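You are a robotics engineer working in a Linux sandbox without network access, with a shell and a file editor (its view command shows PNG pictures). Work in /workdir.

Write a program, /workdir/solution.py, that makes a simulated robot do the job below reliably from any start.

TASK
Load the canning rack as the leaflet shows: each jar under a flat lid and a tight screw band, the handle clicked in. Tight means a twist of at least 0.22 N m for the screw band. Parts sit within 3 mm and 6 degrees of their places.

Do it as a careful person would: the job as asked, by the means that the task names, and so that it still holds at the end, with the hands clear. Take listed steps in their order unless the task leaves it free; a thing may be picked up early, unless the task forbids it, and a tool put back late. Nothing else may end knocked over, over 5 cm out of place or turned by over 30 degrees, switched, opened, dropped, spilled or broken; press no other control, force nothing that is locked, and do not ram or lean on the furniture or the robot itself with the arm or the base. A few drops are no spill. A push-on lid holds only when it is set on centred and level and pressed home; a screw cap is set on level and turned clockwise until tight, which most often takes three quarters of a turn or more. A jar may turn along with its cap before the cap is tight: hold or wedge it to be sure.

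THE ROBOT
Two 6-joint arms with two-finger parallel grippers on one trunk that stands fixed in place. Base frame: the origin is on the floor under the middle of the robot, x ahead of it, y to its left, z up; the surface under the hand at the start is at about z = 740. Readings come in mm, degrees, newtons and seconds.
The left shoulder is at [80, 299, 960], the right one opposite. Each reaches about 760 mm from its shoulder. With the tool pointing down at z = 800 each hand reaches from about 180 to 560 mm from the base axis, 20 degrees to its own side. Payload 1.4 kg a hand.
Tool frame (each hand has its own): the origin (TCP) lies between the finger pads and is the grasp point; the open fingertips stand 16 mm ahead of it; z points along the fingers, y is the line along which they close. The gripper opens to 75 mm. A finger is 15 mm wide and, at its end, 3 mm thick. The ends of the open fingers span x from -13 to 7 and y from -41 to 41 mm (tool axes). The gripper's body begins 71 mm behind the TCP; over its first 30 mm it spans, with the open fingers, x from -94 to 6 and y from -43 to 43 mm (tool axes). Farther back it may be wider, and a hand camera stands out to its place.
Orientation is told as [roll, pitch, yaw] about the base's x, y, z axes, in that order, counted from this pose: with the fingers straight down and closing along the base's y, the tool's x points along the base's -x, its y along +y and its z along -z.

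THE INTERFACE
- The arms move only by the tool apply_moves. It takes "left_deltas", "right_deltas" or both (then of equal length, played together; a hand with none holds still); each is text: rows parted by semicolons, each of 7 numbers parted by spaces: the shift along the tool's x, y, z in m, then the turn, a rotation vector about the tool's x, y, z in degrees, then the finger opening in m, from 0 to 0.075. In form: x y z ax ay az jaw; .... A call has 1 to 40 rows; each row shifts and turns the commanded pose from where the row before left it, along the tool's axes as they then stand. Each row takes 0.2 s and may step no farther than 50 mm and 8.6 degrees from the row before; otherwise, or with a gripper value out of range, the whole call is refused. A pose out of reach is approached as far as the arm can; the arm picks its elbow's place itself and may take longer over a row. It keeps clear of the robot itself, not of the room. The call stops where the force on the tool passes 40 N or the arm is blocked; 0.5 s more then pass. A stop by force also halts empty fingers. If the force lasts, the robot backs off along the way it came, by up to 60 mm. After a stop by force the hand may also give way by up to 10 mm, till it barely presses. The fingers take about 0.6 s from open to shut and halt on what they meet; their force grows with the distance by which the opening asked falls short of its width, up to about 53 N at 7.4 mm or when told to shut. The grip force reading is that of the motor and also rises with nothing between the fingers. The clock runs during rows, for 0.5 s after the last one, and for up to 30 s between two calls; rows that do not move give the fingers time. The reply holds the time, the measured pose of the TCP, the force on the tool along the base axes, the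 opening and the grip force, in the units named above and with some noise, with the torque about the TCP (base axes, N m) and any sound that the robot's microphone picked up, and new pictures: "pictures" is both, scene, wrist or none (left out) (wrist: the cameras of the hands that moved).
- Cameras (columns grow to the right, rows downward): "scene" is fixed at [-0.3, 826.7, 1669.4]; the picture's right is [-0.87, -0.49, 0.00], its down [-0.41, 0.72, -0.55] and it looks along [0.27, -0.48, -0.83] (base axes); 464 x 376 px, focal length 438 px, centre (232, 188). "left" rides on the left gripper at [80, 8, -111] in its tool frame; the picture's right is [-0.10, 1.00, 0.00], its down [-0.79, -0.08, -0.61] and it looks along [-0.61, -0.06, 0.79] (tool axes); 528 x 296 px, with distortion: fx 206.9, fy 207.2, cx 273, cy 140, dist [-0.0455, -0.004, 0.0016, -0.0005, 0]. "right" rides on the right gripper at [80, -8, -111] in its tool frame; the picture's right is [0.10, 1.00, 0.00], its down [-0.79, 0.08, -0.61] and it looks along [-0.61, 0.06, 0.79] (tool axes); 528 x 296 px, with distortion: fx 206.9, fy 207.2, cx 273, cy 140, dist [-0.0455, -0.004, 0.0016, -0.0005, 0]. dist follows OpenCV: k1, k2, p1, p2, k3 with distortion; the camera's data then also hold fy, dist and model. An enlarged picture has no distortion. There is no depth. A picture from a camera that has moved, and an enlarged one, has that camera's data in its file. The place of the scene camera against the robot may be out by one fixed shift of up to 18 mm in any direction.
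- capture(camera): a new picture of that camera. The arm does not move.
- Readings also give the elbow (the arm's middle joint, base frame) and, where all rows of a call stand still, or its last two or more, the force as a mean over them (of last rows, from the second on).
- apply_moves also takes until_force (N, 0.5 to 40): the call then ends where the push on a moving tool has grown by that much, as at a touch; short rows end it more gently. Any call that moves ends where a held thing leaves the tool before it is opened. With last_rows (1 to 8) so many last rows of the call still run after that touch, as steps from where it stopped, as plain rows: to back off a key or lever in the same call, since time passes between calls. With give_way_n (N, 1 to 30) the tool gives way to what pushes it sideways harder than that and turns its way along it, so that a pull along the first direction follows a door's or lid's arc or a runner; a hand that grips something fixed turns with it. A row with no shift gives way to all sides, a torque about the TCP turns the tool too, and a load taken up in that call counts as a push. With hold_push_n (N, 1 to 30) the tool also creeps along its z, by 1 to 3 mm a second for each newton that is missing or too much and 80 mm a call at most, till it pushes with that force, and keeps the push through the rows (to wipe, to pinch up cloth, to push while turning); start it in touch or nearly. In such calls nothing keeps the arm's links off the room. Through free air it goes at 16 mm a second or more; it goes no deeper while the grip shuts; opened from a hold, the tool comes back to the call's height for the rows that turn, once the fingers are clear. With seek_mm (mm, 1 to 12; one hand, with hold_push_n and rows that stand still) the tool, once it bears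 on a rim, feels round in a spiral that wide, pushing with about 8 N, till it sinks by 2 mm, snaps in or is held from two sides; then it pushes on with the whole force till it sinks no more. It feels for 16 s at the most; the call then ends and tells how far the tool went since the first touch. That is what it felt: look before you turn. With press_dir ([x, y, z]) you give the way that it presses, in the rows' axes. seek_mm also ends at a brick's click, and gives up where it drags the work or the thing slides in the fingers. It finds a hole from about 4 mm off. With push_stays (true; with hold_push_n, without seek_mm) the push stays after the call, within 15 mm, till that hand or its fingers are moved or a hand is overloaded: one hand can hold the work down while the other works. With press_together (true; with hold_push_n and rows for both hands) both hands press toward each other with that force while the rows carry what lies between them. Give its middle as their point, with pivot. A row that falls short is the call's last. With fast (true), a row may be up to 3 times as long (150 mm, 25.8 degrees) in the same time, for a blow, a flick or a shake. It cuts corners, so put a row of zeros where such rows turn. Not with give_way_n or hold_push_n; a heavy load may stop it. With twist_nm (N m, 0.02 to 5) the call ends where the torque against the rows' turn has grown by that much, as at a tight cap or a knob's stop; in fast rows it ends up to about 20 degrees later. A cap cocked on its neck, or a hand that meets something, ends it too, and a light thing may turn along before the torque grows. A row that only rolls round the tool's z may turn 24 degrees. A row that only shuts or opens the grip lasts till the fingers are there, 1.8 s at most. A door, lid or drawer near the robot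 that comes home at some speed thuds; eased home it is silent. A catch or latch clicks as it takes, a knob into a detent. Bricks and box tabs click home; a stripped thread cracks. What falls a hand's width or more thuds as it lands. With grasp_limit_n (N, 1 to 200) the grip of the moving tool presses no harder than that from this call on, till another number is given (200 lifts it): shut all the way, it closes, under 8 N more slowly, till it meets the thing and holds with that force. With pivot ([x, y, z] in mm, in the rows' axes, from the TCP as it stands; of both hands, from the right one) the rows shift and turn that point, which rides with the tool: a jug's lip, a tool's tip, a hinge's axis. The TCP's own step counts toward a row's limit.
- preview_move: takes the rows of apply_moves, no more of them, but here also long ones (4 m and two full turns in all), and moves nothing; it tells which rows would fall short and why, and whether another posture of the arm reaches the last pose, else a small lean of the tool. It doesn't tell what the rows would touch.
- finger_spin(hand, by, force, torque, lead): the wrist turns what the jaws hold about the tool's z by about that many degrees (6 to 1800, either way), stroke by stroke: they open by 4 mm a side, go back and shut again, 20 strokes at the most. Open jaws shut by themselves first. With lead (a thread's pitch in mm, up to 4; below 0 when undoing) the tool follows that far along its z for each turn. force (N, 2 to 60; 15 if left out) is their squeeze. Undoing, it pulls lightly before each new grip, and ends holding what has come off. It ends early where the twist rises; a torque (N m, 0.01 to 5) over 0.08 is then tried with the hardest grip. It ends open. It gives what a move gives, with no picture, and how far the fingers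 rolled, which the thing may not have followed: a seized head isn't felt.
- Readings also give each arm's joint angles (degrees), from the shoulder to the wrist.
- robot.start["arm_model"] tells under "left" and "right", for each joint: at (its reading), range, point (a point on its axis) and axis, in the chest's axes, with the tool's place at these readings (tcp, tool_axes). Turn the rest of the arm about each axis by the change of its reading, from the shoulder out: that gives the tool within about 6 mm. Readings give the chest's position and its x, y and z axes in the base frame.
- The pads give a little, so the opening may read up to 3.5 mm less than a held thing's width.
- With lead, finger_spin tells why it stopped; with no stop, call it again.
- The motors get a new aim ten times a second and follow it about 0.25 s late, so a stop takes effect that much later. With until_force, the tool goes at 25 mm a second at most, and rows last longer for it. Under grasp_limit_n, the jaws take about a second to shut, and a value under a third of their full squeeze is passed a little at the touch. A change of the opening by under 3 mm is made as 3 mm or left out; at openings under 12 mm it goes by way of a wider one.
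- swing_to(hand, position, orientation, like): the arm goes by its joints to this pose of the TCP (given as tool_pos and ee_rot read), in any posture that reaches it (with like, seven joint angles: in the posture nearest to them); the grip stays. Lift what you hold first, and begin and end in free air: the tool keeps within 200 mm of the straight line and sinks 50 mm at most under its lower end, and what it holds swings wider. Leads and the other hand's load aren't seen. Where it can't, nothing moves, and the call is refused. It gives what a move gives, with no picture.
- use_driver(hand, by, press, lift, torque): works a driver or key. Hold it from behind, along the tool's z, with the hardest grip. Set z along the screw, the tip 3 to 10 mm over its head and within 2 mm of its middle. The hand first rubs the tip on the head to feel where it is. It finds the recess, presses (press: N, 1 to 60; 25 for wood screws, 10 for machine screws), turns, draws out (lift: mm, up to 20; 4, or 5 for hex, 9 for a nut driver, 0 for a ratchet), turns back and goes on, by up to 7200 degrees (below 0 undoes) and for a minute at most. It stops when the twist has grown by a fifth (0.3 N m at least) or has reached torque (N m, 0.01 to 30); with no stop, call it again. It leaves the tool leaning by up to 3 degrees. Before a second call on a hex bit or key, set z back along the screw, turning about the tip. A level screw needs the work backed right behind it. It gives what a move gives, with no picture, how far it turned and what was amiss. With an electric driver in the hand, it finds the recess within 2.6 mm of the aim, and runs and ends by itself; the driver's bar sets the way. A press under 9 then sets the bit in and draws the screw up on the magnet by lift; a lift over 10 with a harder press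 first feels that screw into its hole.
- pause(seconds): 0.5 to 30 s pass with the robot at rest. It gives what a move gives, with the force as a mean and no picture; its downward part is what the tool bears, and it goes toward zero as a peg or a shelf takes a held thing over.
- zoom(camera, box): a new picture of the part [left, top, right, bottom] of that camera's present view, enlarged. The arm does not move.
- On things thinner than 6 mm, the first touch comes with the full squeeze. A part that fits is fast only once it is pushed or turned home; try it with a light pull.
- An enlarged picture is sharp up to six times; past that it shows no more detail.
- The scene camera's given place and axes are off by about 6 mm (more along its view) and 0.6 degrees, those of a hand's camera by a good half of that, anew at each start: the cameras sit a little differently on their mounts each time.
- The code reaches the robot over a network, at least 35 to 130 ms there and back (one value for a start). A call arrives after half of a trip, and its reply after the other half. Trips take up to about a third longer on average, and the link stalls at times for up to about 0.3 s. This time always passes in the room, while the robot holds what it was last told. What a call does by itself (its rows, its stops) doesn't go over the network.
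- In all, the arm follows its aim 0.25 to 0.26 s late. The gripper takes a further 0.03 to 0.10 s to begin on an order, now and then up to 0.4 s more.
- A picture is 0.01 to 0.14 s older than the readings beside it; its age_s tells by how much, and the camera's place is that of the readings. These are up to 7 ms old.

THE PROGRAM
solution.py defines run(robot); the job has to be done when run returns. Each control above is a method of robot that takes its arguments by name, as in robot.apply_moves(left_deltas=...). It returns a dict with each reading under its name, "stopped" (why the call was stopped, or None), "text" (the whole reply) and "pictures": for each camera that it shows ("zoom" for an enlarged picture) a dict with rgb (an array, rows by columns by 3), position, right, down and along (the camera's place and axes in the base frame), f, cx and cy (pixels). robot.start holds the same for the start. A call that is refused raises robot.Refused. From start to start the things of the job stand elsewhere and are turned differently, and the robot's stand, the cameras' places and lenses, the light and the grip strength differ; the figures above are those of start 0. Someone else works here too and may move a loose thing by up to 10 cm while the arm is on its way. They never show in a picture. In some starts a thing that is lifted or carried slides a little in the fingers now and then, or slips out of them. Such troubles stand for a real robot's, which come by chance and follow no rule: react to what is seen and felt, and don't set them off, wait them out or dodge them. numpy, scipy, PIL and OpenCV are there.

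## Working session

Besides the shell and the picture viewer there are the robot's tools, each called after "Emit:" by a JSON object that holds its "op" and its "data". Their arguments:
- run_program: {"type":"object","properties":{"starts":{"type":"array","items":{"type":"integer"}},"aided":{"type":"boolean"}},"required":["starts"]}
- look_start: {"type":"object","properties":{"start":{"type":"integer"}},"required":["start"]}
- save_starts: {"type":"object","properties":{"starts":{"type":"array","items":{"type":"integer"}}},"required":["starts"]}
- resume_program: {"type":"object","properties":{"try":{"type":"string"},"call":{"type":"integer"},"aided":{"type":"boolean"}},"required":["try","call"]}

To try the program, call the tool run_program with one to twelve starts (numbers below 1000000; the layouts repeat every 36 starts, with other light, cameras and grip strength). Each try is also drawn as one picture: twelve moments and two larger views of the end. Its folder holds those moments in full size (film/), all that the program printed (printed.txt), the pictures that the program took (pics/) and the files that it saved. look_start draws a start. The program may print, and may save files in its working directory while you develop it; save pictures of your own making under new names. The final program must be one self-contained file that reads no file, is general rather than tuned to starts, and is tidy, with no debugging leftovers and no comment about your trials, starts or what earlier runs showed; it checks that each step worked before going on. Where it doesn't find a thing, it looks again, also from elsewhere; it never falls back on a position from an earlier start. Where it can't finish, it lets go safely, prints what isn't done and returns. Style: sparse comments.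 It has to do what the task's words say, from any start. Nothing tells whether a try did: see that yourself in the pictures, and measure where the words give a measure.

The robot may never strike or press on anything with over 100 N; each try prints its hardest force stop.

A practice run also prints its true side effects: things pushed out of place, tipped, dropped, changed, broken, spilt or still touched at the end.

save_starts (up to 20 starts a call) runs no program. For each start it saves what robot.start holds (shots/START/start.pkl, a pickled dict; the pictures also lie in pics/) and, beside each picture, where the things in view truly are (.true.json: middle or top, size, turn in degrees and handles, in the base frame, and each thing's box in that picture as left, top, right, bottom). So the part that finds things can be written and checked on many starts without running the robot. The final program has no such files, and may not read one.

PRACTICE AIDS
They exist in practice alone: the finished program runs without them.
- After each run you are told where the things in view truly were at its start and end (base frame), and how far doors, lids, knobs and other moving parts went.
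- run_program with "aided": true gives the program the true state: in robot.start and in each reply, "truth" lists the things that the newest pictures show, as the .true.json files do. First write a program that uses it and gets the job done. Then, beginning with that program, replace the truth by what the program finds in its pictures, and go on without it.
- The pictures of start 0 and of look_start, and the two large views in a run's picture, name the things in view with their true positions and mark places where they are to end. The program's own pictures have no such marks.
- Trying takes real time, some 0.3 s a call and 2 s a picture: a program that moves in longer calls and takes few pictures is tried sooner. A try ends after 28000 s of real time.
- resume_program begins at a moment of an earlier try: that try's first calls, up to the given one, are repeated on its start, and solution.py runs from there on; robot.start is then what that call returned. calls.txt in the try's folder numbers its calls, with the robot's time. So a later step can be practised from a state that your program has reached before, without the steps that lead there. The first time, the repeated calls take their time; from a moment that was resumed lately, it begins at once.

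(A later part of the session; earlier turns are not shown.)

```bash
cd /workdir/dev; wc -l m_*.py t2.py mk.sh; cat mk.sh; cat m_geo.py; cat m_arm.py
```

```text
  261 m_arm.py
   38 m_cal.py
  416 m_core.py
   64 m_dev.py
  136 m_geo.py
  239 m_job.py
  398 m_vis.py
  390 m_work.py
   49 t2.py
    2 mk.sh
 1993 total
#!/bin/bash
cd /workdir/dev; cat m_geo.py m_vis.py m_arm.py m_job.py m_work.py m_dev.py "$@" > /workdir/solution.py; python3 -m pyflakes ../solution.py 2>/dev/null || python3 -m py_compile ../solution.py
import copy
import itertools
from dataclasses import dataclass

import cv2
import numpy as np
from scipy import ndimage
from scipy.optimize import least_squares
from scipy.spatial.transform import Rotation

TABLE, BOARD = 740.0, 750.0
PLATE = TABLE + 7.0
SIDE = {"left": 1, "right": -1}
DOWN = np.diag([-1.0, 1.0, -1.0])
UP = np.array([0.0, 0.0, 1.0])
Q_LOW = np.array([-148.0, -88, 2, -88, 2, -118])
Q_HIGH = np.array([173.0, 118, 175, 88, 178, 118])


# ---------------------------------------------------------------- geometry

def rx(deg):
    c, s = np.cos(np.radians(deg)), np.sin(np.radians(deg))
    return np.array([[1, 0, 0], [0, c, -s], [0, s, c]])


def ry(deg):
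    c, s = np.cos(np.radians(deg)), np.sin(np.radians(deg))
    return np.array([[c, 0, s], [0, 1, 0], [-s, 0, c]])


def rz(deg):
    c, s = np.cos(np.radians(deg)), np.sin(np.radians(deg))
    return np.array([[c, -s, 0], [s, c, 0], [0, 0, 1]])


def rot(vector):
    return cv2.Rodrigues(np.radians(np.asarray(vector, float)))[0]


def rotvec(matrix):
    return Rotation.from_matrix(matrix).as_rotvec(degrees=True)


def polar(radius, deg, z=0.0):
    return np.array([radius * np.cos(np.radians(deg)), radius * np.sin(np.radians(deg)), z])


def bearing(v):
    return float(np.degrees(np.arctan2(v[1], v[0])))


def wrap(deg, period=360.0):
    return (deg + period / 2) % period - period / 2


def flat(v):
    return np.hypot(np.asarray(v)[..., 0], np.asarray(v)[..., 1])


def lean_of(axis):
    return float(np.degrees(np.arccos(np.clip(axis[2], -1, 1))))


def levelling(axis):
    """The least turn that sets an axis upright."""
    return rot(np.cross(axis, UP) * lean_of(axis) / (flat(axis) + 1e-9))


def circle(radius, z=0.0, step=30.0):
    a = np.radians(np.arange(0, 360, step))
    return np.c_[radius * np.cos(a), radius * np.sin(a), np.full(len(a), z)]


def at_height(p, z):
    return np.array([p[0], p[1], z], float)


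def tool(yaw, tilt):
    """Tool axes with a level closing line, the fingers leaning forward by tilt."""
    return rz(yaw) @ ry(-tilt) @ DOWN


def chain(side, q):
    """Joint origins, joint axes, link mass centres and the tool pose."""
    r1 = rz(-side * q[0])
    r2 = r1 @ ry(q[1])
    r3 = r2 @ ry(q[2] - 90)
    r4 = r3 @ ry(q[3] - 90)
    r5 = r4 @ rx(side * (q[4] - 90))
    r6 = r5 @ rz(side * q[5]) @ DOWN
    base = np.array([60.0, 300.0 * side, 960.0])
    shoulder = base + 20 * r1[:, 0]
    elbow = shoulder + 264 * r2[:, 2]
    wrist = elbow + r3 @ [245, 0, 60]
    hand = wrist - 74 * r4[:, 2]
    origins = np.array([base, shoulder, elbow, wrist, hand, hand])
    axes = np.array([-side * UP, r1[:, 1], r1[:, 1], r1[:, 1], side * r4[:, 0], side * r5[:, 2]])
    centres = np.array([base, shoulder + 130 * r2[:, 2], elbow + r3 @ [120, 0, 55],
                        wrist - 55 * r4[:, 2], hand, hand + r6 @ [15, 0, 80]])
    return origins, axes, centres, hand + r6 @ [44, 0, 166.33], r6


def forward(side, q):
    return chain(side, q)[3:]


def inverse(side, p, axes):
    w = p - axes @ [44, 0, 166.33] - [60, 300 * side, 960]
    turn = bearing(w)
    m = rz(-turn) @ axes @ DOWN
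    pitch = np.arctan2(m[0, 2], m[2, 2])
    u, v = flat(w) - 20 + 74 * np.sin(pitch), w[2] + 74 * np.cos(pitch)
    upper, fore = 264.0, np.hypot(245, 60)
    bend = np.arccos(np.clip((u * u + v * v - upper ** 2 - fore ** 2) / (2 * upper * fore), -1, 1))
    q2 = np.arctan2(u, v) - np.arctan2(fore * np.sin(bend), upper + fore * np.cos(bend))
    q3 = bend + np.arctan2(60, 245)
    return np.degrees([-side * np.radians(turn), q2, q3, pitch - q2 - q3 + np.pi,
                       np.pi / 2 - side * np.arcsin(np.clip(m[1, 2], -1, 1)),
                       side * np.arctan2(m[1, 0], m[1, 1])])


def wrench_torques(side, q, force, moment=(0, 0, 0)):
    """Joint torques (N m) that balance a push and a twist exerted by the tool."""
    origins, axes, _, p, _ = chain(side, q)
    return (np.cross(axes, p - origins) @ force) / 1000 + axes @ moment


def weight_torques(side, q):
    origins, axes, centres, _, _ = chain(side, q)
    mass = np.array([0, 1.47, 0.98, 0.47, 0.4, 0.6])
    moments = np.cumsum((mass[:, None] * centres)[::-1], 0)[::-1]
    lever = moments - np.cumsum(mass[::-1])[::-1, None] * origins
    return (axes[:, 0] * lever[:, 1] - axes[:, 1] * lever[:, 0]) * 9.81e-3


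# ---------------------------------------------------------------- the arms

class Failed(Exception):
    """A step did not work."""


FINGER_EDGE = np.array([[-26.7, 37.5, -11], [-6.4, 37.5, 15], [5, 37.5, 15.5], [6, 40, 15], [6, 42.7, 0], [6, 44.8, -12]])
# Outer points of a finger, y counted from its pad; and of the gripper's body and wrist
FINGER = np.array([[6, 3, 15.5], [-6, 3, 15.5], [6, 5, 0], [-18, 4, 0], [6, 9, -16], [-33, 6, -18],
                   [6, 16, -36], [-50, 10, -38], [6, 22, -58], [-25, 22, -58], [-70, 14, -60]])
BODY = np.array([[x, y, -71] for x in (6, -27, -60, -94) for y in (-45, -15, 15, 45)]
                + [[x, y, -130] for x in (-9, -79) for y in (-35, 35)])


class Arm:
    """One arm: a model of where it truly is, and moves that allow for its soft, sticky joints."""

    FRICTION = np.array([0.3, 1.05, 1.0, 0.7, 0.5, 0.5])
    STIFFNESS = np.radians([80.0, 80, 80, 10, 10, 10])
    # joint offsets, flex, play, shift of the tool, turn of the camera, shift and lean of the whole
    PRIOR = np.r_[np.zeros(6), 0, -0.08, -0.05, -0.8, -0.7, 0, -0.13, -0.06, -0.02, -0.03, -0.07, -0.07, np.zeros(11)]
    SPREAD = np.r_[1, 1.5, 1.5, 3, 3, 3, 0.01, 0.06, 0.06, 0.2, 0.2, 0.01, np.full(6, 0.03),
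                   1, 1, 1, 0.35, 0.35, 0.35, 20, 20, 20, 0.5, 0.7]

    def __init__(self, robot, hand):
        self.robot, self.hand, self.side = robot, hand, SIDE[hand]
        self.base = np.array([60.0, 300.0 * self.side, 960.0])
        self.model = self.PRIOR.copy()
        self.sense, self.load, self.held = np.zeros(6), 0.0, np.zeros((0, 3))
        self.q = None
        self.take(robot.start)
        self.command, self.jaw = self.read, min(self.width, 75.0)
        picture = robot.start["pictures"][hand]
        self.mount = self.read[1].T @ (np.array(picture["position"]) - self.read[0])
        self.mount_axes = self.read[1].T @ np.array([picture[k] for k in ("right", "down", "along")]).T
        self.lens = View(picture, self.mount, self.mount_axes)

    def take(self, reply):
        self.reply = reply
        angles = Rotation.from_euler("xyz", reply[self.hand + "_ee_rot"], degrees=True)
        self.read = np.array(reply[self.hand + "_tool_pos"], float), angles.as_matrix() @ DOWN
        q = inverse(self.side, *self.read)
        if self.q is not None:
            self.sense = np.clip(self.sense + (q - self.q) / 0.3, -1, 1)
        self.q, self.width = q, reply[self.hand + "_grip_width"]

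    def torques(self, q):
        return weight_torques(self.side, q) + wrench_torques(self.side, q, self.load * UP)

    def state(self):
        return self.q, self.torques(self.q), self.sense

    def pose(self, state=None, model=None):
        q, torques, sense = state or self.state()
        m = self.model if model is None else model
        p, axes = forward(self.side, q + m[:6] + m[6:12] * torques + m[12:18] * sense)
        lean = rx(m[27]) @ ry(m[28])
        return self.base + m[24:27] + lean @ (p + axes @ m[18:21] - self.base), lean @ axes

    def point(self, offset):
        p, axes = self.pose()
        return p + axes @ offset

    def camera(self, state=None, model=None):
        m = self.model if model is None else model
        p, axes = self.pose(state, m)
        # the mount is known against the fingertips, so the camera's own turn goes about them
        turn, tips = rot(m[21:24]), np.array([0, 0, 12.0])
        return p + axes @ (tips + turn @ (self.mount - tips)), axes @ turn @ self.mount_axes

    def bare_joints(self, p, axes):
        m = self.model
        lean = (rx(m[27]) @ ry(m[28])).T
        return inverse(self.side, self.base + lean @ (p - axes @ m[18:21] - self.base - m[24:27]), lean @ axes) - m[:6]

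    def joints(self, p, axes):
        """Readings at which the tool truly has this pose."""
        q = self.bare_joints(p, axes)
        return q - self.model[6:12] * self.torques(q) - self.model[12:18] * self.sense

    def reaches(self, p, axes, margin=3.0):
        q = self.bare_joints(p, axes)
        return bool((q > Q_LOW + margin).all() and (q < Q_HIGH - margin).all() and q[2] > 24 + margin + abs(self.model[2]))

    def heading(self, p):
        return bearing(p - self.base)

    def distance(self, p):
        return float(flat(p[:2] - self.base[:2]))

    def drawn_in(self, p, axes, limit=1000.0):
        """The position, moved toward the arm's base till it is in reach."""
        radii = np.arange(min(self.distance(p), limit), 150, -5.0)
        places = (at_height(self.base, p[2]) + polar(r, self.heading(p)) for r in radii)
        return next((place for place in places if self.reaches(place, axes)), p)

    def shape(self, opening):
        """Points on the fingers, and on the body and camera, in the tool's axes."""
        finger = FINGER + [0, opening / 2, 0]
        camera = self.mount + np.array(list(itertools.product((-21, 0, 21), (-21, 21), (-25, 0)))) @ self.mount_axes.T
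        return np.r_[finger, finger * [1, -1, 1]], np.r_[BODY, camera]

    def picture(self, box=None):
        if box is None:
            return self.robot.capture(camera=self.hand)["pictures"][self.hand]
        return self.robot.zoom(camera=self.hand, box=[int(v) for v in box])["pictures"]["zoom"]

    def look(self, *clouds):
        """A view without the hand's own parts; enlarged round some points if there are any."""
        box = None
        if clouds:
            pixels = self.lens.placed(*self.camera()).project(np.concatenate(clouds))
            size = np.array(self.lens.rgb.shape[1::-1])
            low, high = np.clip(pixels.min(0), 0, size - 30), np.clip(pixels.max(0), 30, size)
            box = [*low, *np.maximum(high, low + 30)]
        return self.blinded(View(self.picture(box), *self.camera()))

    def blinded(self, view):
        p, axes = self.pose()
        pad = np.array([[6, -1, 17], [-8, -1, 17], [-72, -1, -62], [6, -1, -20]])
        finger = np.r_[pad, FINGER + [0.5, 1.5, 0.5]] + [0, self.width / 2, 0]
        parts = [finger[finger[:, 2] > -17], finger[finger[:, 2] < -15]]
        parts += [part * [1, -1, 1] for part in parts] + [np.r_[BODY, lattice(1, 0, 0, 0) + [[6, 66, -55], [6, -66, -55]]]]
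        return view.without(*(p + part @ axes.T for part in parts))

    def find_fingers(self):
        """Measures where the camera sits against the open fingers."""
        view = View(self.picture([175, 85, 375, 175]), self.mount, self.mount_axes)
        points, tangents = along_line(FINGER_EDGE, 6)
        edges = np.r_[points, points * [1, -1, 1]], np.r_[tangents, tangents * [-1, 1, -1]]
        shifts = lattice(1.2, 12, 12, 12)
        shift = shifts[contrast(view, edges, shifts, np.eye(3), [-1, 0, 0], 0.6).argmax()]
        shift, _, share = fit_edges(view, edges, shift, np.eye(3), [5, 5, 5, 0.01, 0.01], (1, 0, 0))
        if share > 0.7:
            self.mount = self.mount - shift
        return share > 0.7

    def sighting(self, view, rack, ids, pixels):
        """Holes seen, weighted so that no view counts for more than the arm's model can be trusted."""
        holes = rack_holes(rack)[ids]
        nudged = [view.placed(view.p + v[:3], rot(v[3:]) @ view.axes).project(holes) - view.project(holes)
                  for v in np.diag([0.4, 0.4, 0.4, 0.08, 0.08, 0.08])]
        slopes = np.reshape(nudged, (6, -1))
        noise = 0.25 + 0.15 * view.scale(holes.mean(0))
        weights = np.linalg.inv(np.linalg.cholesky(slopes.T @ slopes + noise ** 2 * np.eye(2 * len(ids))))
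        return view, self.state(), ids, pixels, weights

    def calibrate(self, sightings, rack, rack_known):
        """Fits the model, and the rack's pose unless it is known, to holes seen from several postures."""
        q = inverse(self.side, self.base + [330, 0, -100], DOWN)
        nominal = q, weight_torques(self.side, q), np.zeros(6)

        def misfit(x):
            model = self.PRIOR + x[:-3] * self.SPREAD
            holes = rack_holes(rack + x[-3:])
            out = [weights @ (view.placed(*self.camera(state, model)).project(holes[ids]) - pixels).ravel()
                   for view, state, ids, pixels, weights in sightings]
            anchor = x[-3:] / 0.3 if rack_known else (self.pose(nominal, model)[0] - forward(self.side, q)[0]) / 6
            return np.r_[np.concatenate(out), x[:-3], anchor]

        fit = least_squares(misfit, np.r_[(self.model - self.PRIOR) / self.SPREAD, 0, 0, 0], method="lm")
        self.model = self.PRIOR + fit.x[:-3] * self.SPREAD
        return rack + fit.x[-3:], np.sqrt(np.mean(fit.fun ** 2))

    def send(self, aims, wait=3, **options):
        """Plays joint aims as rows of tool steps, then stands still for some rows."""
        p, axes = self.command
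        rows = []
        for aim in aims:
            goal, goal_axes = forward(self.side, np.clip(aim, Q_LOW + 0.3, Q_HIGH - 0.3))
            turn = rotvec(axes.T @ goal_axes)
            n = int(max(np.linalg.norm(goal - p) / 49, np.linalg.norm(turn) / 8.5)) + 1
            shift = (goal - p) / n
            for _ in range(n):
                p = p + shift
                rows.append((np.r_[axes.T @ shift / 1000, turn / n], p, axes @ rot(turn / n)))
                axes = rows[-1][2]
        rows += [(np.zeros(6), p, axes)] * wait
        for k in range(0, len(rows), 40):
            part = rows[k:k + 40]
            text = ";".join(" ".join(f"{v:.6f}" for v in (*r[0], self.jaw / 1000)) for r in part)
            reply = self.robot.apply_moves(**{self.hand + "_deltas": text}, pictures="none", **options)
            self.take(reply)
            self.command = part[-1][1:]
            if reply["stopped"] or "out of reach" in reply["text"]:
                self.resync()
                if reply["stopped"] or k + 40 < len(rows):
                    raise Failed(f"the {self.hand} arm stopped: {reply['stopped'] or 'out of reach'}")

    def resync(self):
        """After a move that was cut short the commanded pose is unknown, so it is set outright."""
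        self.command = p, axes = forward(self.side, self.q + self.sag(self.q))
        angles = Rotation.from_matrix(axes @ DOWN).as_euler("xyz", degrees=True)
        try:
            self.take(self.robot.swing_to(hand=self.hand, position=p.tolist(), orientation=angles.tolist(),
                                          like=self.reply[self.hand + "_joint angles"]))
        except self.robot.Refused:
            pass

    def sag(self, q, force=(0, 0, 0), moment=(0, 0, 0)):
        return wrench_torques(self.side, q, self.load * UP + force, moment) / self.STIFFNESS

    def follow(self, poses, wait=3, force=(0, 0, 0), moment=(0, 0, 0)):
        aims, last, sense = [], self.q, self.sense.copy()
        for p, axes in poses:
            q = self.joints(p, axes)
            sense = np.clip(sense + (q - last) / 0.15, -1, 1)
            aims.append(q + self.FRICTION * sense + self.sag(q, force, moment))
            last = q
        self.send(aims, wait)

    def line(self, start, end, step=30.0, turn=7.0):
        (p0, _), (p1, _) = start, end
        frames = [rz(-self.heading(p)) @ axes for p, axes in (start, end)]
        angles = [Rotation.from_matrix(f @ DOWN).as_euler("ZYX", degrees=True) for f in frames]
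        swing = np.linalg.norm(angles[1] - angles[0] + [self.heading(p1) - self.heading(p0), 0, 0])
        n = int(max(np.linalg.norm(p1 - p0) / step, swing / turn)) + 1
        poses = []
        for t in np.arange(1, n + 1) / n:
            p, a = p0 + t * (p1 - p0), angles[0] + t * (angles[1] - angles[0])
            poses.append((p, rz(self.heading(p) + a[0]) @ ry(a[1]) @ rx(a[2]) @ DOWN))
        return poses

    def move(self, p, axes=None, step=30.0, wait=3, force=(0, 0, 0)):
        here = self.pose()
        self.follow(self.line(here, (p, here[1] if axes is None else axes), step), wait, force)

    def rise(self, height, step=15.0, wait=0):
        p, axes = self.pose()
        self.move(self.drawn_in(p + height * UP, axes), step=step, wait=wait)

    def trim(self, target, offset, within=0.4, tries=4, force=(0, 0, 0)):
        """Brings a point that rides with the tool over the target, with the wrist, which sticks least."""
        for _ in range(tries):
            error = (target - self.point(offset))[:2]
            if flat(error) < within:
                break
            origins, axes = chain(self.side, self.q)[:2]
            here = self.read[0] + self.read[1] @ offset
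            slope = np.radians(np.cross(axes[3:5], here - origins[3:5])[:, :2].T)
            step = np.zeros(6)
            step[3:5] = np.clip(np.linalg.solve(slope, error), -2, 2)
            sag = self.sag(self.q, force)
            lead, way = inverse(self.side, *self.command) - self.q - sag, np.sign(step)
            push = np.where(lead * way > 0.8 * self.FRICTION, lead, self.FRICTION * way)
            self.send([self.q + sag + np.where(np.abs(step) > 0.04, step + push, 0.3 * lead)], 2)

    def settle(self, target, offset, axes, within=0.5, level=1.5, step=12.0):
        """Takes a point that rides with the tool to the target, as closely as asked."""
        for _ in range(4):
            self.move(target - axes @ offset, axes, step)
            self.trim(target, offset, within)
            if abs(self.point(offset)[2] - target[2]) < level:
                break

    def grip(self, opening, **options):
        self.jaw = opening
        self.send([], 1, **options)
        return self.width
```

```bash
cd /workdir/dev; cat m_vis.py
```

```text
# ---------------------------------------------------------------- cameras

def tones(rgb):
    """Brightness, redness and yellowness, in which edges count alike in shade and in glare."""
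    r, g, b = np.moveaxis(np.log(np.asarray(rgb, np.float32) + 12), -1, 0)
    return np.stack([(r + g + b) / 3, 1.4 * (r - g), 1.4 * (g - b)], -1)


class View:
    """A picture with its lens and its place in the room."""

    def __init__(self, picture, p, axes):
        self.rgb, self.blurred = picture["rgb"], {}
        self.p, self.axes = p, axes
        self.focal = np.array([picture["f"], picture.get("fy", picture["f"])])
        self.dist = np.array(picture.get("dist", np.zeros(5)), float)
        self.centre = np.array([picture["cx"], picture["cy"]]) - (0.95 if self.dist.any() else 0.5)
        self.open = np.zeros(self.rgb.shape[:2], np.uint8)
        self.open[2:-2, 2:-2] = 1

    def placed(self, p, axes):
        other = copy.copy(self)
        other.p, other.axes = p, axes
        return other

    def project(self, points):
        c = (np.asarray(points, float) - self.p) @ self.axes
        depth = np.maximum(c[..., 2], 1e-3)
        x, y = np.clip(c[..., 0] / depth, -1.9, 1.9), np.clip(c[..., 1] / depth, -1.1, 1.1)
        k1, k2, p1, p2, k3 = self.dist
        r2 = x * x + y * y
        gain = 1 + r2 * (k1 + r2 * (k2 + r2 * k3))
        return np.stack([x * gain + 2 * p1 * x * y + p2 * (r2 + 2 * x * x),
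                         y * gain + p1 * (r2 + 2 * y * y) + 2 * p2 * x * y], -1) * self.focal + self.centre

    def scale(self, point):
        return self.focal[0] / np.linalg.norm(point - self.p)

    def without(self, *solids):
        """The same view, blind where these convex clouds of points stand."""
        other = copy.copy(self)
        other.open = self.open.copy()
        for points in solids:
            cv2.fillConvexPoly(other.open, cv2.convexHull(np.rint(self.project(points)).astype(np.int32)), 0)
        return other

    def free(self, pixels):
        h, w = self.open.shape
        at = np.rint(pixels).astype(int)
        return self.open[at[..., 1].clip(0, h - 1), at[..., 0].clip(0, w - 1)] > 0

    def sample(self, pixels, blur=0.0):
        if blur not in self.blurred:
            image = self.rgb.astype(np.float32)
            self.blurred[blur] = cv2.GaussianBlur(image, (0, 0), blur) if blur else image
        uv = np.asarray(pixels, np.float32)
        return cv2.remap(self.blurred[blur], uv[..., 0], uv[..., 1], cv2.INTER_LINEAR, borderMode=cv2.BORDER_REPLICATE)

    def footprint(self, z):
        """Middle and half width of what the picture shows well on a level."""
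        grid = at_height(self.p, z) + lattice(20, 420, 420, 0)
        grid = grid[self.free(self.project(grid)) & (flat(grid - self.p) < 1.5 * (self.p[2] - z))]
        low, high = (grid.min(0), grid.max(0)) if len(grid) else (at_height(self.p, z),) * 2
        return (low + high) / 2, int((high - low).max() / 2 + 20)

    def from_above(self, centre, half, step=1.0, axes=np.eye(3)):
        """The picture as seen square on to a plane through centre, and where it is valid."""
        g = np.arange(-half, half + step / 2, step)
        grid = centre + g[:, None, None] * axes[:, 0] + g[None, :, None] * axes[:, 1]
        pixels = self.project(grid)
        blur = round(0.3 * step * self.scale(centre), 1)
        return self.sample(pixels, blur if blur > 0.4 else 0.0), self.free(pixels), grid


def peaks(score, size, least):
    i, j = np.nonzero((score == ndimage.maximum_filter(score, size)) & (score > least))
    order = np.argsort(-score[i, j])
    return i[order], j[order]


# ---------------------------------------------------------------- outlines

def normals_of(view, points, tangents):
    pixels = view.project(points)
    along = view.project(points + 0.01 * tangents) - pixels
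    return pixels, along[..., ::-1] * [1, -1] / (np.linalg.norm(along, axis=-1, keepdims=True) + 1e-12)


def find_edges(view, pixels, normals, reach, weights):
    """Offsets along the normals to the best edges nearby, and how clear they are."""
    offsets = np.arange(-reach - 1, reach + 1.1, 0.5)
    grid = pixels[:, None] + offsets[None, :, None] * normals[:, None]
    along = normals[:, ::-1] * [-1, 1]
    colour = sum(view.sample(grid + s * along[:, None], 0.7) for s in (-2, -1, 0, 1, 2)) / 5
    t = tones(colour) * weights
    steps = np.linalg.norm(t[:, 4:] - t[:, :-4], axis=-1) * view.free(grid[:, 2:-2])
    offsets, rows = offsets[2:-2], np.arange(len(pixels))
    k = np.clip((steps * np.exp(-0.5 * (offsets / reach) ** 2)).argmax(1), 2, len(offsets) - 3)
    # the edge lies where the colour itself is half way, not its logarithm
    window = colour[rows[:, None], k[:, None] + np.arange(-2, 7)]
    change = window[:, -1] - window[:, 0]
    share = ((window - window[:, :1]) * change[:, None]).sum(-1) / ((change ** 2).sum(-1)[:, None] + 1e-6)
    shift = np.clip(0.5 * (4.5 - share.clip(0, 1).sum(1)), -1, 1)
    return offsets[k] + shift, np.clip(steps[rows, k] / 0.2 - 0.25, 0, 1)


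def fit_edges(view, edges, centre, axes, spread, weights):
    """Place and axes of a thing whose edges lie within 3 mm of the guess, and the share of them that is seen."""
    prior, scale, x = np.array(spread, float), view.scale(centre), np.zeros(5)

    def turned(v):
        return axes @ rot([v[3], v[4], 0])

    for reach in (3.0 * scale, 2.0 * scale, 1.2 * scale, 3, 2.5):
        def outline(v):
            return centre + v[:3] + edges[0] @ turned(v).T

        pixels, normals = normals_of(view, outline(x), edges[1] @ turned(x).T)
        slopes = np.array([((view.project(outline(x + 0.1 * e)) - pixels) * normals).sum(1) / 0.1 for e in np.eye(5)]).T
        found, clear = find_edges(view, pixels, normals, max(reach, 2.5), weights)
        step, noise = np.zeros(5), 0.6 + 0.3 * scale
        for width in np.geomspace(max(reach, 2), max(reach / 4, 0.6), 6):
            weight = clear / (1 + ((found - slopes @ step) / width) ** 2) ** 2 / noise ** 2
            step = np.linalg.solve(slopes.T * weight @ slopes + np.diag(prior ** -2),
                                   slopes.T @ (weight * found) - x / prior ** 2)
        x = x + step
    hits = (np.abs(found - slopes @ step) < 0.7 + 0.1 * scale) & (clear > 0.2)
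    return centre + x[:3], turned(x), hits.sum() / max(view.free(pixels).sum(), 0.7 * len(hits))


def along_line(corners, count):
    t = (np.arange(count)[:, None] + 0.5) / count
    points = np.concatenate([a + t * (b - a) for a, b in zip(corners, corners[1:])])
    return points, np.repeat(np.diff(corners, axis=0), count, 0)


def silhouette(view, profile, centre, axes):
    """Evenly spread points and tangents round a convex turned shape, in its own axes."""
    cloud = np.concatenate([circle(r, z, 10) for r, z in profile])
    pixels = view.project(centre + cloud @ axes.T).astype(np.float32)
    hull = cv2.convexHull(pixels, returnPoints=False).ravel()
    hull = np.r_[hull, hull[0]]
    run = np.r_[0, np.cumsum(np.linalg.norm(np.diff(pixels[hull], axis=0), axis=1))]
    points = np.array([np.interp(np.arange(72) / 72 * run[-1], run, c) for c in cloud[hull].T]).T
    return points, np.roll(points, -1, 0) - np.roll(points, 1, 0)


def contrast(view, edges, centres, axes, weights, most, gap=0.6):
    """For each of many places: how much more of a tone lies inside the outline than outside."""
    pixels, normals = normals_of(view, centres[:, None] + edges[0] @ axes.T, edges[1] @ axes.T)
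    gap = 1 + gap * view.scale(centres.mean(0))
    step = (tones(view.sample(pixels - gap * normals, 1.0)) - tones(view.sample(pixels + gap * normals, 1.0))) @ weights
    seen = view.free(pixels)
    return (step.clip(-most / 2, most) * seen).sum(1) / np.maximum(seen.sum(1), 0.8 * seen.shape[1]) / most


def lattice(step, *halves):
    return np.array(list(itertools.product(*(np.arange(-h, h + 0.01, step) for h in halves))))


# ---------------------------------------------------------------- jars, lids, bands and the handle

# Circles about the middle of a thing's top: radius, height, and how far a point may face the camera to show
OUTLINE = {
    "jar": [(20.8, -7.5, -1, 0.3), (20.9, 0.0, 0.6, 1)],
    "lid": [(24.35, 0.0, -1, 0.2), (24.35, -2.4, 0.2, 1)],
    "band": [(19.85, 0.0, -1, 1), (26.8, -0.3, -1, 0.1)],
}
RINGS = {"jar": (-6.0, [20.5]), "lid": (-1.0, [24.5]), "band": (0.0, [20.0, 27.0])}
TONE_WEIGHTS = {"jar": (0.5, 1.0, 0.3), "lid": (0.6, 1.0, 1.0), "band": (1.0, 1.0, 1.0)}
KNOB = [(10.0, 0.0), (12.5, -1.1), (13.6, -3.6), (13.6, -33.0), (12.5, -35.4), (10.0, -36.5)]
KNOB_TOP = 910.0
JELLY_TONE = (0.0, 0.6, -0.8)
JELLY = [(19.4, 30.0), (24.0, 19.0), (24.0, -27.0), (21.0, -31.0)]


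def ring_kernel(radius):
    i, j = np.mgrid[-31:32, -31:32].astype(np.float32)
    weight = np.exp(-0.5 * ((np.hypot(i, j) - radius) / 0.8) ** 2)
    angle = 2 * np.arctan2(j, i)
    return np.array([weight * np.cos(angle), weight * np.sin(angle), weight]) / weight.sum()


def ring_map(view, kind, centre, half, axes=np.eye(3)):
    """For each place round centre: how well the edges there run in this kind's circles."""
    height, radii = RINGS[kind]
    top, valid, grid = view.from_above(centre + height * axes[:, 2], half + 30, 1.0, axes)
    t = cv2.GaussianBlur(tones(top) * np.float32(TONE_WEIGHTS[kind]), (0, 0), 0.8)
    gi, gj = (cv2.Sobel(t, -1, *d) / 8 for d in ((0, 1), (1, 0)))
    power = (gi * gi + gj * gj).sum(-1) + 0.025 ** 2
    valid = ndimage.binary_erosion(valid, iterations=2).astype(np.float32)
    fields = [valid * (gi * gi - gj * gj).sum(-1) / power, valid * 2 * (gi * gj).sum(-1) / power, valid]
    kernel = sum(ring_kernel(r) for r in radii) / len(radii)
    a, b, seen = (cv2.filter2D(f, -1, k.astype(np.float32))[30:-30, 30:-30] for f, k in zip(fields, kernel))
    return (a + b) / np.maximum(seen, 0.7), grid[30:-30, 30:-30] - height * axes[:, 2]


def fit_round(view, kind, centre, depth, lean, axes=np.eye(3)):
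    ring = circle(1.0, 0, 3)
    facing = ring @ polar(1, bearing((view.p - centre) @ axes))
    parts = [(ring[(facing >= low) & (facing <= high)], r, z) for r, z, low, high in OUTLINE[kind]]
    edges = np.concatenate([u * r + z * UP for u, r, z in parts]), np.concatenate([np.cross(UP, u) for u, _, _ in parts])
    return fit_edges(view, edges, centre, axes, [20, 20, depth, lean, lean], TONE_WEIGHTS[kind])


def ring_tones(view, centre, axes, *radii, rank=50):
    pixels = view.project(centre + np.concatenate([circle(r, 0, 12) for r in radii]) @ axes.T)
    seen = view.free(pixels)
    return np.percentile(tones(view.sample(pixels[None], 0.7))[0][seen if seen.any() else ~seen], rank, 0)


def measure(view, kind, guess, within=12, depth=6.0, axes=np.eye(3)):
    """The best fit of a jar's, lid's or band's top near the guess: middle, axes and the share of edges seen."""
    best = guess, axes, 0.0
    leans = [np.zeros(3)] + [polar(16, a) for a in range(0, 360, 60)] * (kind != "jar")
    for lean in leans:
        plane = rot(lean) @ axes
        score, grid = ring_map(view, kind, guess, within, plane)
        for start in grid[peaks(score, 5, max(0.7 * score.max(), 0.2))][:2]:
            fit = fit_round(view, kind, start, depth, 0.01 if kind == "jar" else 8.0, plane)
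            best = max(best, fit, key=lambda f: f[2])
        if best[2] > 0.8:
            break
    return best


def coloured_like(view, kind, centre, axes):
    centre = centre + RINGS[kind][0] * axes[:, 2]
    inner, rim, outer = (ring_tones(view, centre, axes, *radii) for radii in ((5, 10, 15), (22.5, 24), (33, 37)))
    if kind == "jar":
        glaring = inner[0] > outer[0] - 0.2 and inner[1] > 0.08
        red = ring_tones(view, centre, axes, 10, 16, rank=85)[1] > 0.8
        return inner[1] > 0.9 or ((glaring or red) and inner[2] < 0.25 + 0.2 * inner[1])
    if kind == "lid":
        glaring = inner[0] > 5.2 and rim[2] > 0.28 and inner[1] < 0.45
        return glaring or (min(inner[2], rim[2]) > 0.66 and inner[1] < 0.62 * inner[2])
    return abs(rim[1]) < 0.28 and rim[2] < 0.38 and inner[2] < 0.75 and inner[0] < 5.3


def find_round(view, kind, z, allowed):
    """Merit and place of all that looks like this kind on a level."""
    score, grid = ring_map(view, kind, *view.footprint(z))
    found = []
    for i, j in list(zip(*peaks(score, 25, 0.3)))[:30]:
        if allowed(grid[i, j]) and coloured_like(view, kind, grid[i, j], np.eye(3)):
            centre, axes, share = measure(view, kind, grid[i, j], 3)
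            if share > 0.6 and share * score[i, j] > 0.27 and coloured_like(view, kind, centre, axes):
                found.append((share * score[i, j], centre))
    return found


def blobs(view, z, weights, radius, least):
    """Places on a level where a tone stands out from what lies round it."""
    top, valid, grid = view.from_above(*view.footprint(z), 2.0)
    field, valid = tones(top) @ np.float32(weights), valid.astype(np.float32)
    near, far = (cv2.GaussianBlur(field * valid, (0, 0), s) / (cv2.GaussianBlur(valid, (0, 0), s) + 1e-3)
                 for s in (radius / 4, radius))
    return grid[peaks((near - far) * valid, radius, least)][:5]


def measure_knob(view, guess, within=12, depth=4.0):
    edges = silhouette(view, KNOB, guess, np.eye(3))
    centres = guess + lattice(2.0, within, within, 0)
    merit = contrast(view, edges, centres, np.eye(3), [-1, 0, 0], 0.5)
    centre = centres[merit.argmax()]
    edges = silhouette(view, KNOB, centre, np.eye(3))
    centre, _, share = fit_edges(view, edges, centre, np.eye(3), [20, 20, depth, 0.01, 0.01], (1, 0.5, 0.5))
    inside = ring_tones(view, centre - 16 * UP, np.eye(3), 3, 7)
    return share * merit.max() * (np.abs(inside[1:]).max() < 0.25), centre


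def find_knob(view, allowed):
    fits = [measure_knob(view, at_height(spot, KNOB_TOP), 16) for spot in blobs(view, KNOB_TOP - 16, (-1, 0, 0), 14, 0.2)
            if allowed(spot)]
    return [fit for fit in fits if fit[0] > 0.4]


def lying_axes(heading):
    return rz(heading) @ ry(90)


def measure_lying(view, guess, within=12):
    """Merit, middle and the mouth's heading of a jar on its side."""
    fits = []
    for heading in range(0, 360, 12):
        axes = lying_axes(heading)
        edges, centres = silhouette(view, JELLY, guess, axes), guess + lattice(3.0, within, within, 0)
        merit = contrast(view, edges, centres, axes, JELLY_TONE, 0.25, 2.5)
        fits.append((merit.max(), centres[merit.argmax()], heading))
    first = max(fits, key=lambda f: f[0])
    other = max((f for f in fits if abs(wrap(f[2] - first[2])) > 140), key=lambda f: f[0])
    fits = []
    for _, centre, rough in (first, other):
        for heading in rough + np.arange(-9, 10, 3.0):
            axes = lying_axes(heading)
            edges, centres = silhouette(view, JELLY, centre, axes), centre + lattice(1.0, 3, 3, 0)
            merit = contrast(view, edges, centres, axes, JELLY_TONE, 0.25, 1.2)
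            fits.append((merit.max(), centres[merit.argmax()], heading))
    return max(fits, key=lambda f: f[0])


def find_lying(view, allowed):
    fits = [measure_lying(view, spot) for spot in blobs(view, BOARD + 23, JELLY_TONE, 28, 0.1) if allowed(spot)]
    return [fit for fit in fits if fit[0] > 0.4]


# ---------------------------------------------------------------- the rack

RING_RADIUS = 85.0
HOLES = np.array([polar(r, 30 + 60 * k) for r in (40, 106) for k in range(6)]
                 + [polar(RING_RADIUS, 60 * k) + polar(12, 60 * k + 120 * j) for k in range(6) for j in range(3)])


def rack_holes(rack):
    return HOLES @ rz(rack[2]).T + at_height(rack, PLATE)


def dark_spots(view, centre, half):
    top, valid, grid = view.from_above(at_height(centre, PLATE), half)
    smooth = cv2.GaussianBlur(np.log(top.mean(-1) + 25), (0, 0), 2.8)
    xx, yy, xy = (cv2.Sobel(smooth, -1, i, j) / 4 for i, j in ((2, 0), (0, 2), (1, 1)))
    e = ((xx + yy) / 2 - np.hypot((xx - yy) / 2, xy)) * 2.8 ** 2
    i, j = peaks(e, 7, 0.1)
    keep = ndimage.binary_erosion(valid, iterations=5)[i, j]
    i, j = i[keep], j[keep]
    di = (e[i - 1, j] - e[i + 1, j]) / (2 * (e[i - 1, j] - 2 * e[i, j] + e[i + 1, j]) - 1e-9)
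    dj = (e[i, j - 1] - e[i, j + 1]) / (2 * (e[i, j - 1] - 2 * e[i, j] + e[i, j + 1]) - 1e-9)
    return grid[i, j] + np.c_[di, dj, 0 * di]


def vote_for_rack(spots, yaws, scales):
    best = (0.0, None, None)
    for yaw in yaws:
        for scale in scales:
            pattern = scale * HOLES @ rz(yaw).T
            votes = (spots[:, None, :2] - pattern[None, :, :2]).reshape(-1, 2)
            low = votes.min(0)
            cells = np.rint((votes - low) / 2).astype(int)
            tally = np.zeros(cells.max(0) + 1, np.float32)
            np.add.at(tally, tuple(cells.T), 1)
            tally = cv2.GaussianBlur(tally, (7, 7), 1.3, borderType=cv2.BORDER_CONSTANT)
            peak = np.unravel_index(tally.argmax(), tally.shape)
            if tally[peak] > best[0]:
                centre = low + 2 * np.array(peak)
                best = (tally[peak], np.r_[centre, yaw], pattern + at_height(centre, PLATE))
    return best[1:]


def match_rack(view, centre, half, yaws):
    """Rough rack pose, hole numbers and hole pixels in a view whose own pose may be degrees off."""
    spots = dark_spots(view, centre, half)
    if len(spots) < 8:
        return None
    rack, expected = vote_for_rack(spots, yaws, (0.9, 0.95, 1.0, 1.05, 1.1))
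    holes, fitted, x = rack_holes(rack), view, np.zeros(6)
    for tolerance in (6, 5, 3, 2):
        gaps = np.linalg.norm(spots[:, None] - expected[None], axis=-1)
        ids = np.nonzero(gaps.min(0) < tolerance)[0]
        if len(ids) < 8:
            return None
        pixels = fitted.project(spots[gaps.argmin(0)[ids]])

        def misfit(v):
            seen = view.placed(view.p + v[:3], rot(v[3:]) @ view.axes).project(holes[ids])
            return np.r_[(seen - pixels).ravel() / 0.3, v / [25, 25, 25, 5, 5, 5]]

        x = least_squares(misfit, x, loss="soft_l1").x
        fitted = view.placed(view.p + x[:3], rot(x[3:]) @ view.axes)
        spots, expected = dark_spots(fitted, rack, 130), holes
        if len(spots) < 8:
            return None
    return (rack, ids, pixels) if len(ids) >= 13 else None


def track_rack(view, rack, within, turn):
    """The rack's pose near the given one, the plate's height, and how many holes tell so."""
    spots = dark_spots(view, rack, 125 + within)
    best = (0.0, None, None)
    for yaw in np.arange(-turn, turn + 0.1, 1.5):
        offsets = spots[:, None] - rack_holes(rack + [0, 0, yaw])[None]
        near = np.argwhere(flat(offsets) < within)
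        shifts = offsets[tuple(near.T)]
        agree = np.exp(-(flat(shifts[:, None] - shifts[None]) / 2.5) ** 2)
        if len(near) and agree.sum(1).max() > best[0]:
            k = agree.sum(1).argmax()
            best = agree[k].sum(), near[agree[k] > 0.25], np.r_[shifts[k, :2], yaw, 0]
    if best[0] < 2:
        return rack, PLATE, 0
    pixels, scale = view.project(spots[best[1][:, 0]]), view.scale(at_height(rack, PLATE))

    def misfit(x):
        seen = view.project(rack_holes(rack + x[:3])[best[1][:, 1]] + x[3] * UP)
        return np.r_[(seen - pixels).ravel() / scale / 0.4, x[2] / turn, x[3] / 3]

    fit = least_squares(misfit, best[2], loss="cauchy")
    return rack + fit.x[:3], PLATE + fit.x[3], int((flat(fit.fun[:-2].reshape(-1, 2)) < 3).sum())
```

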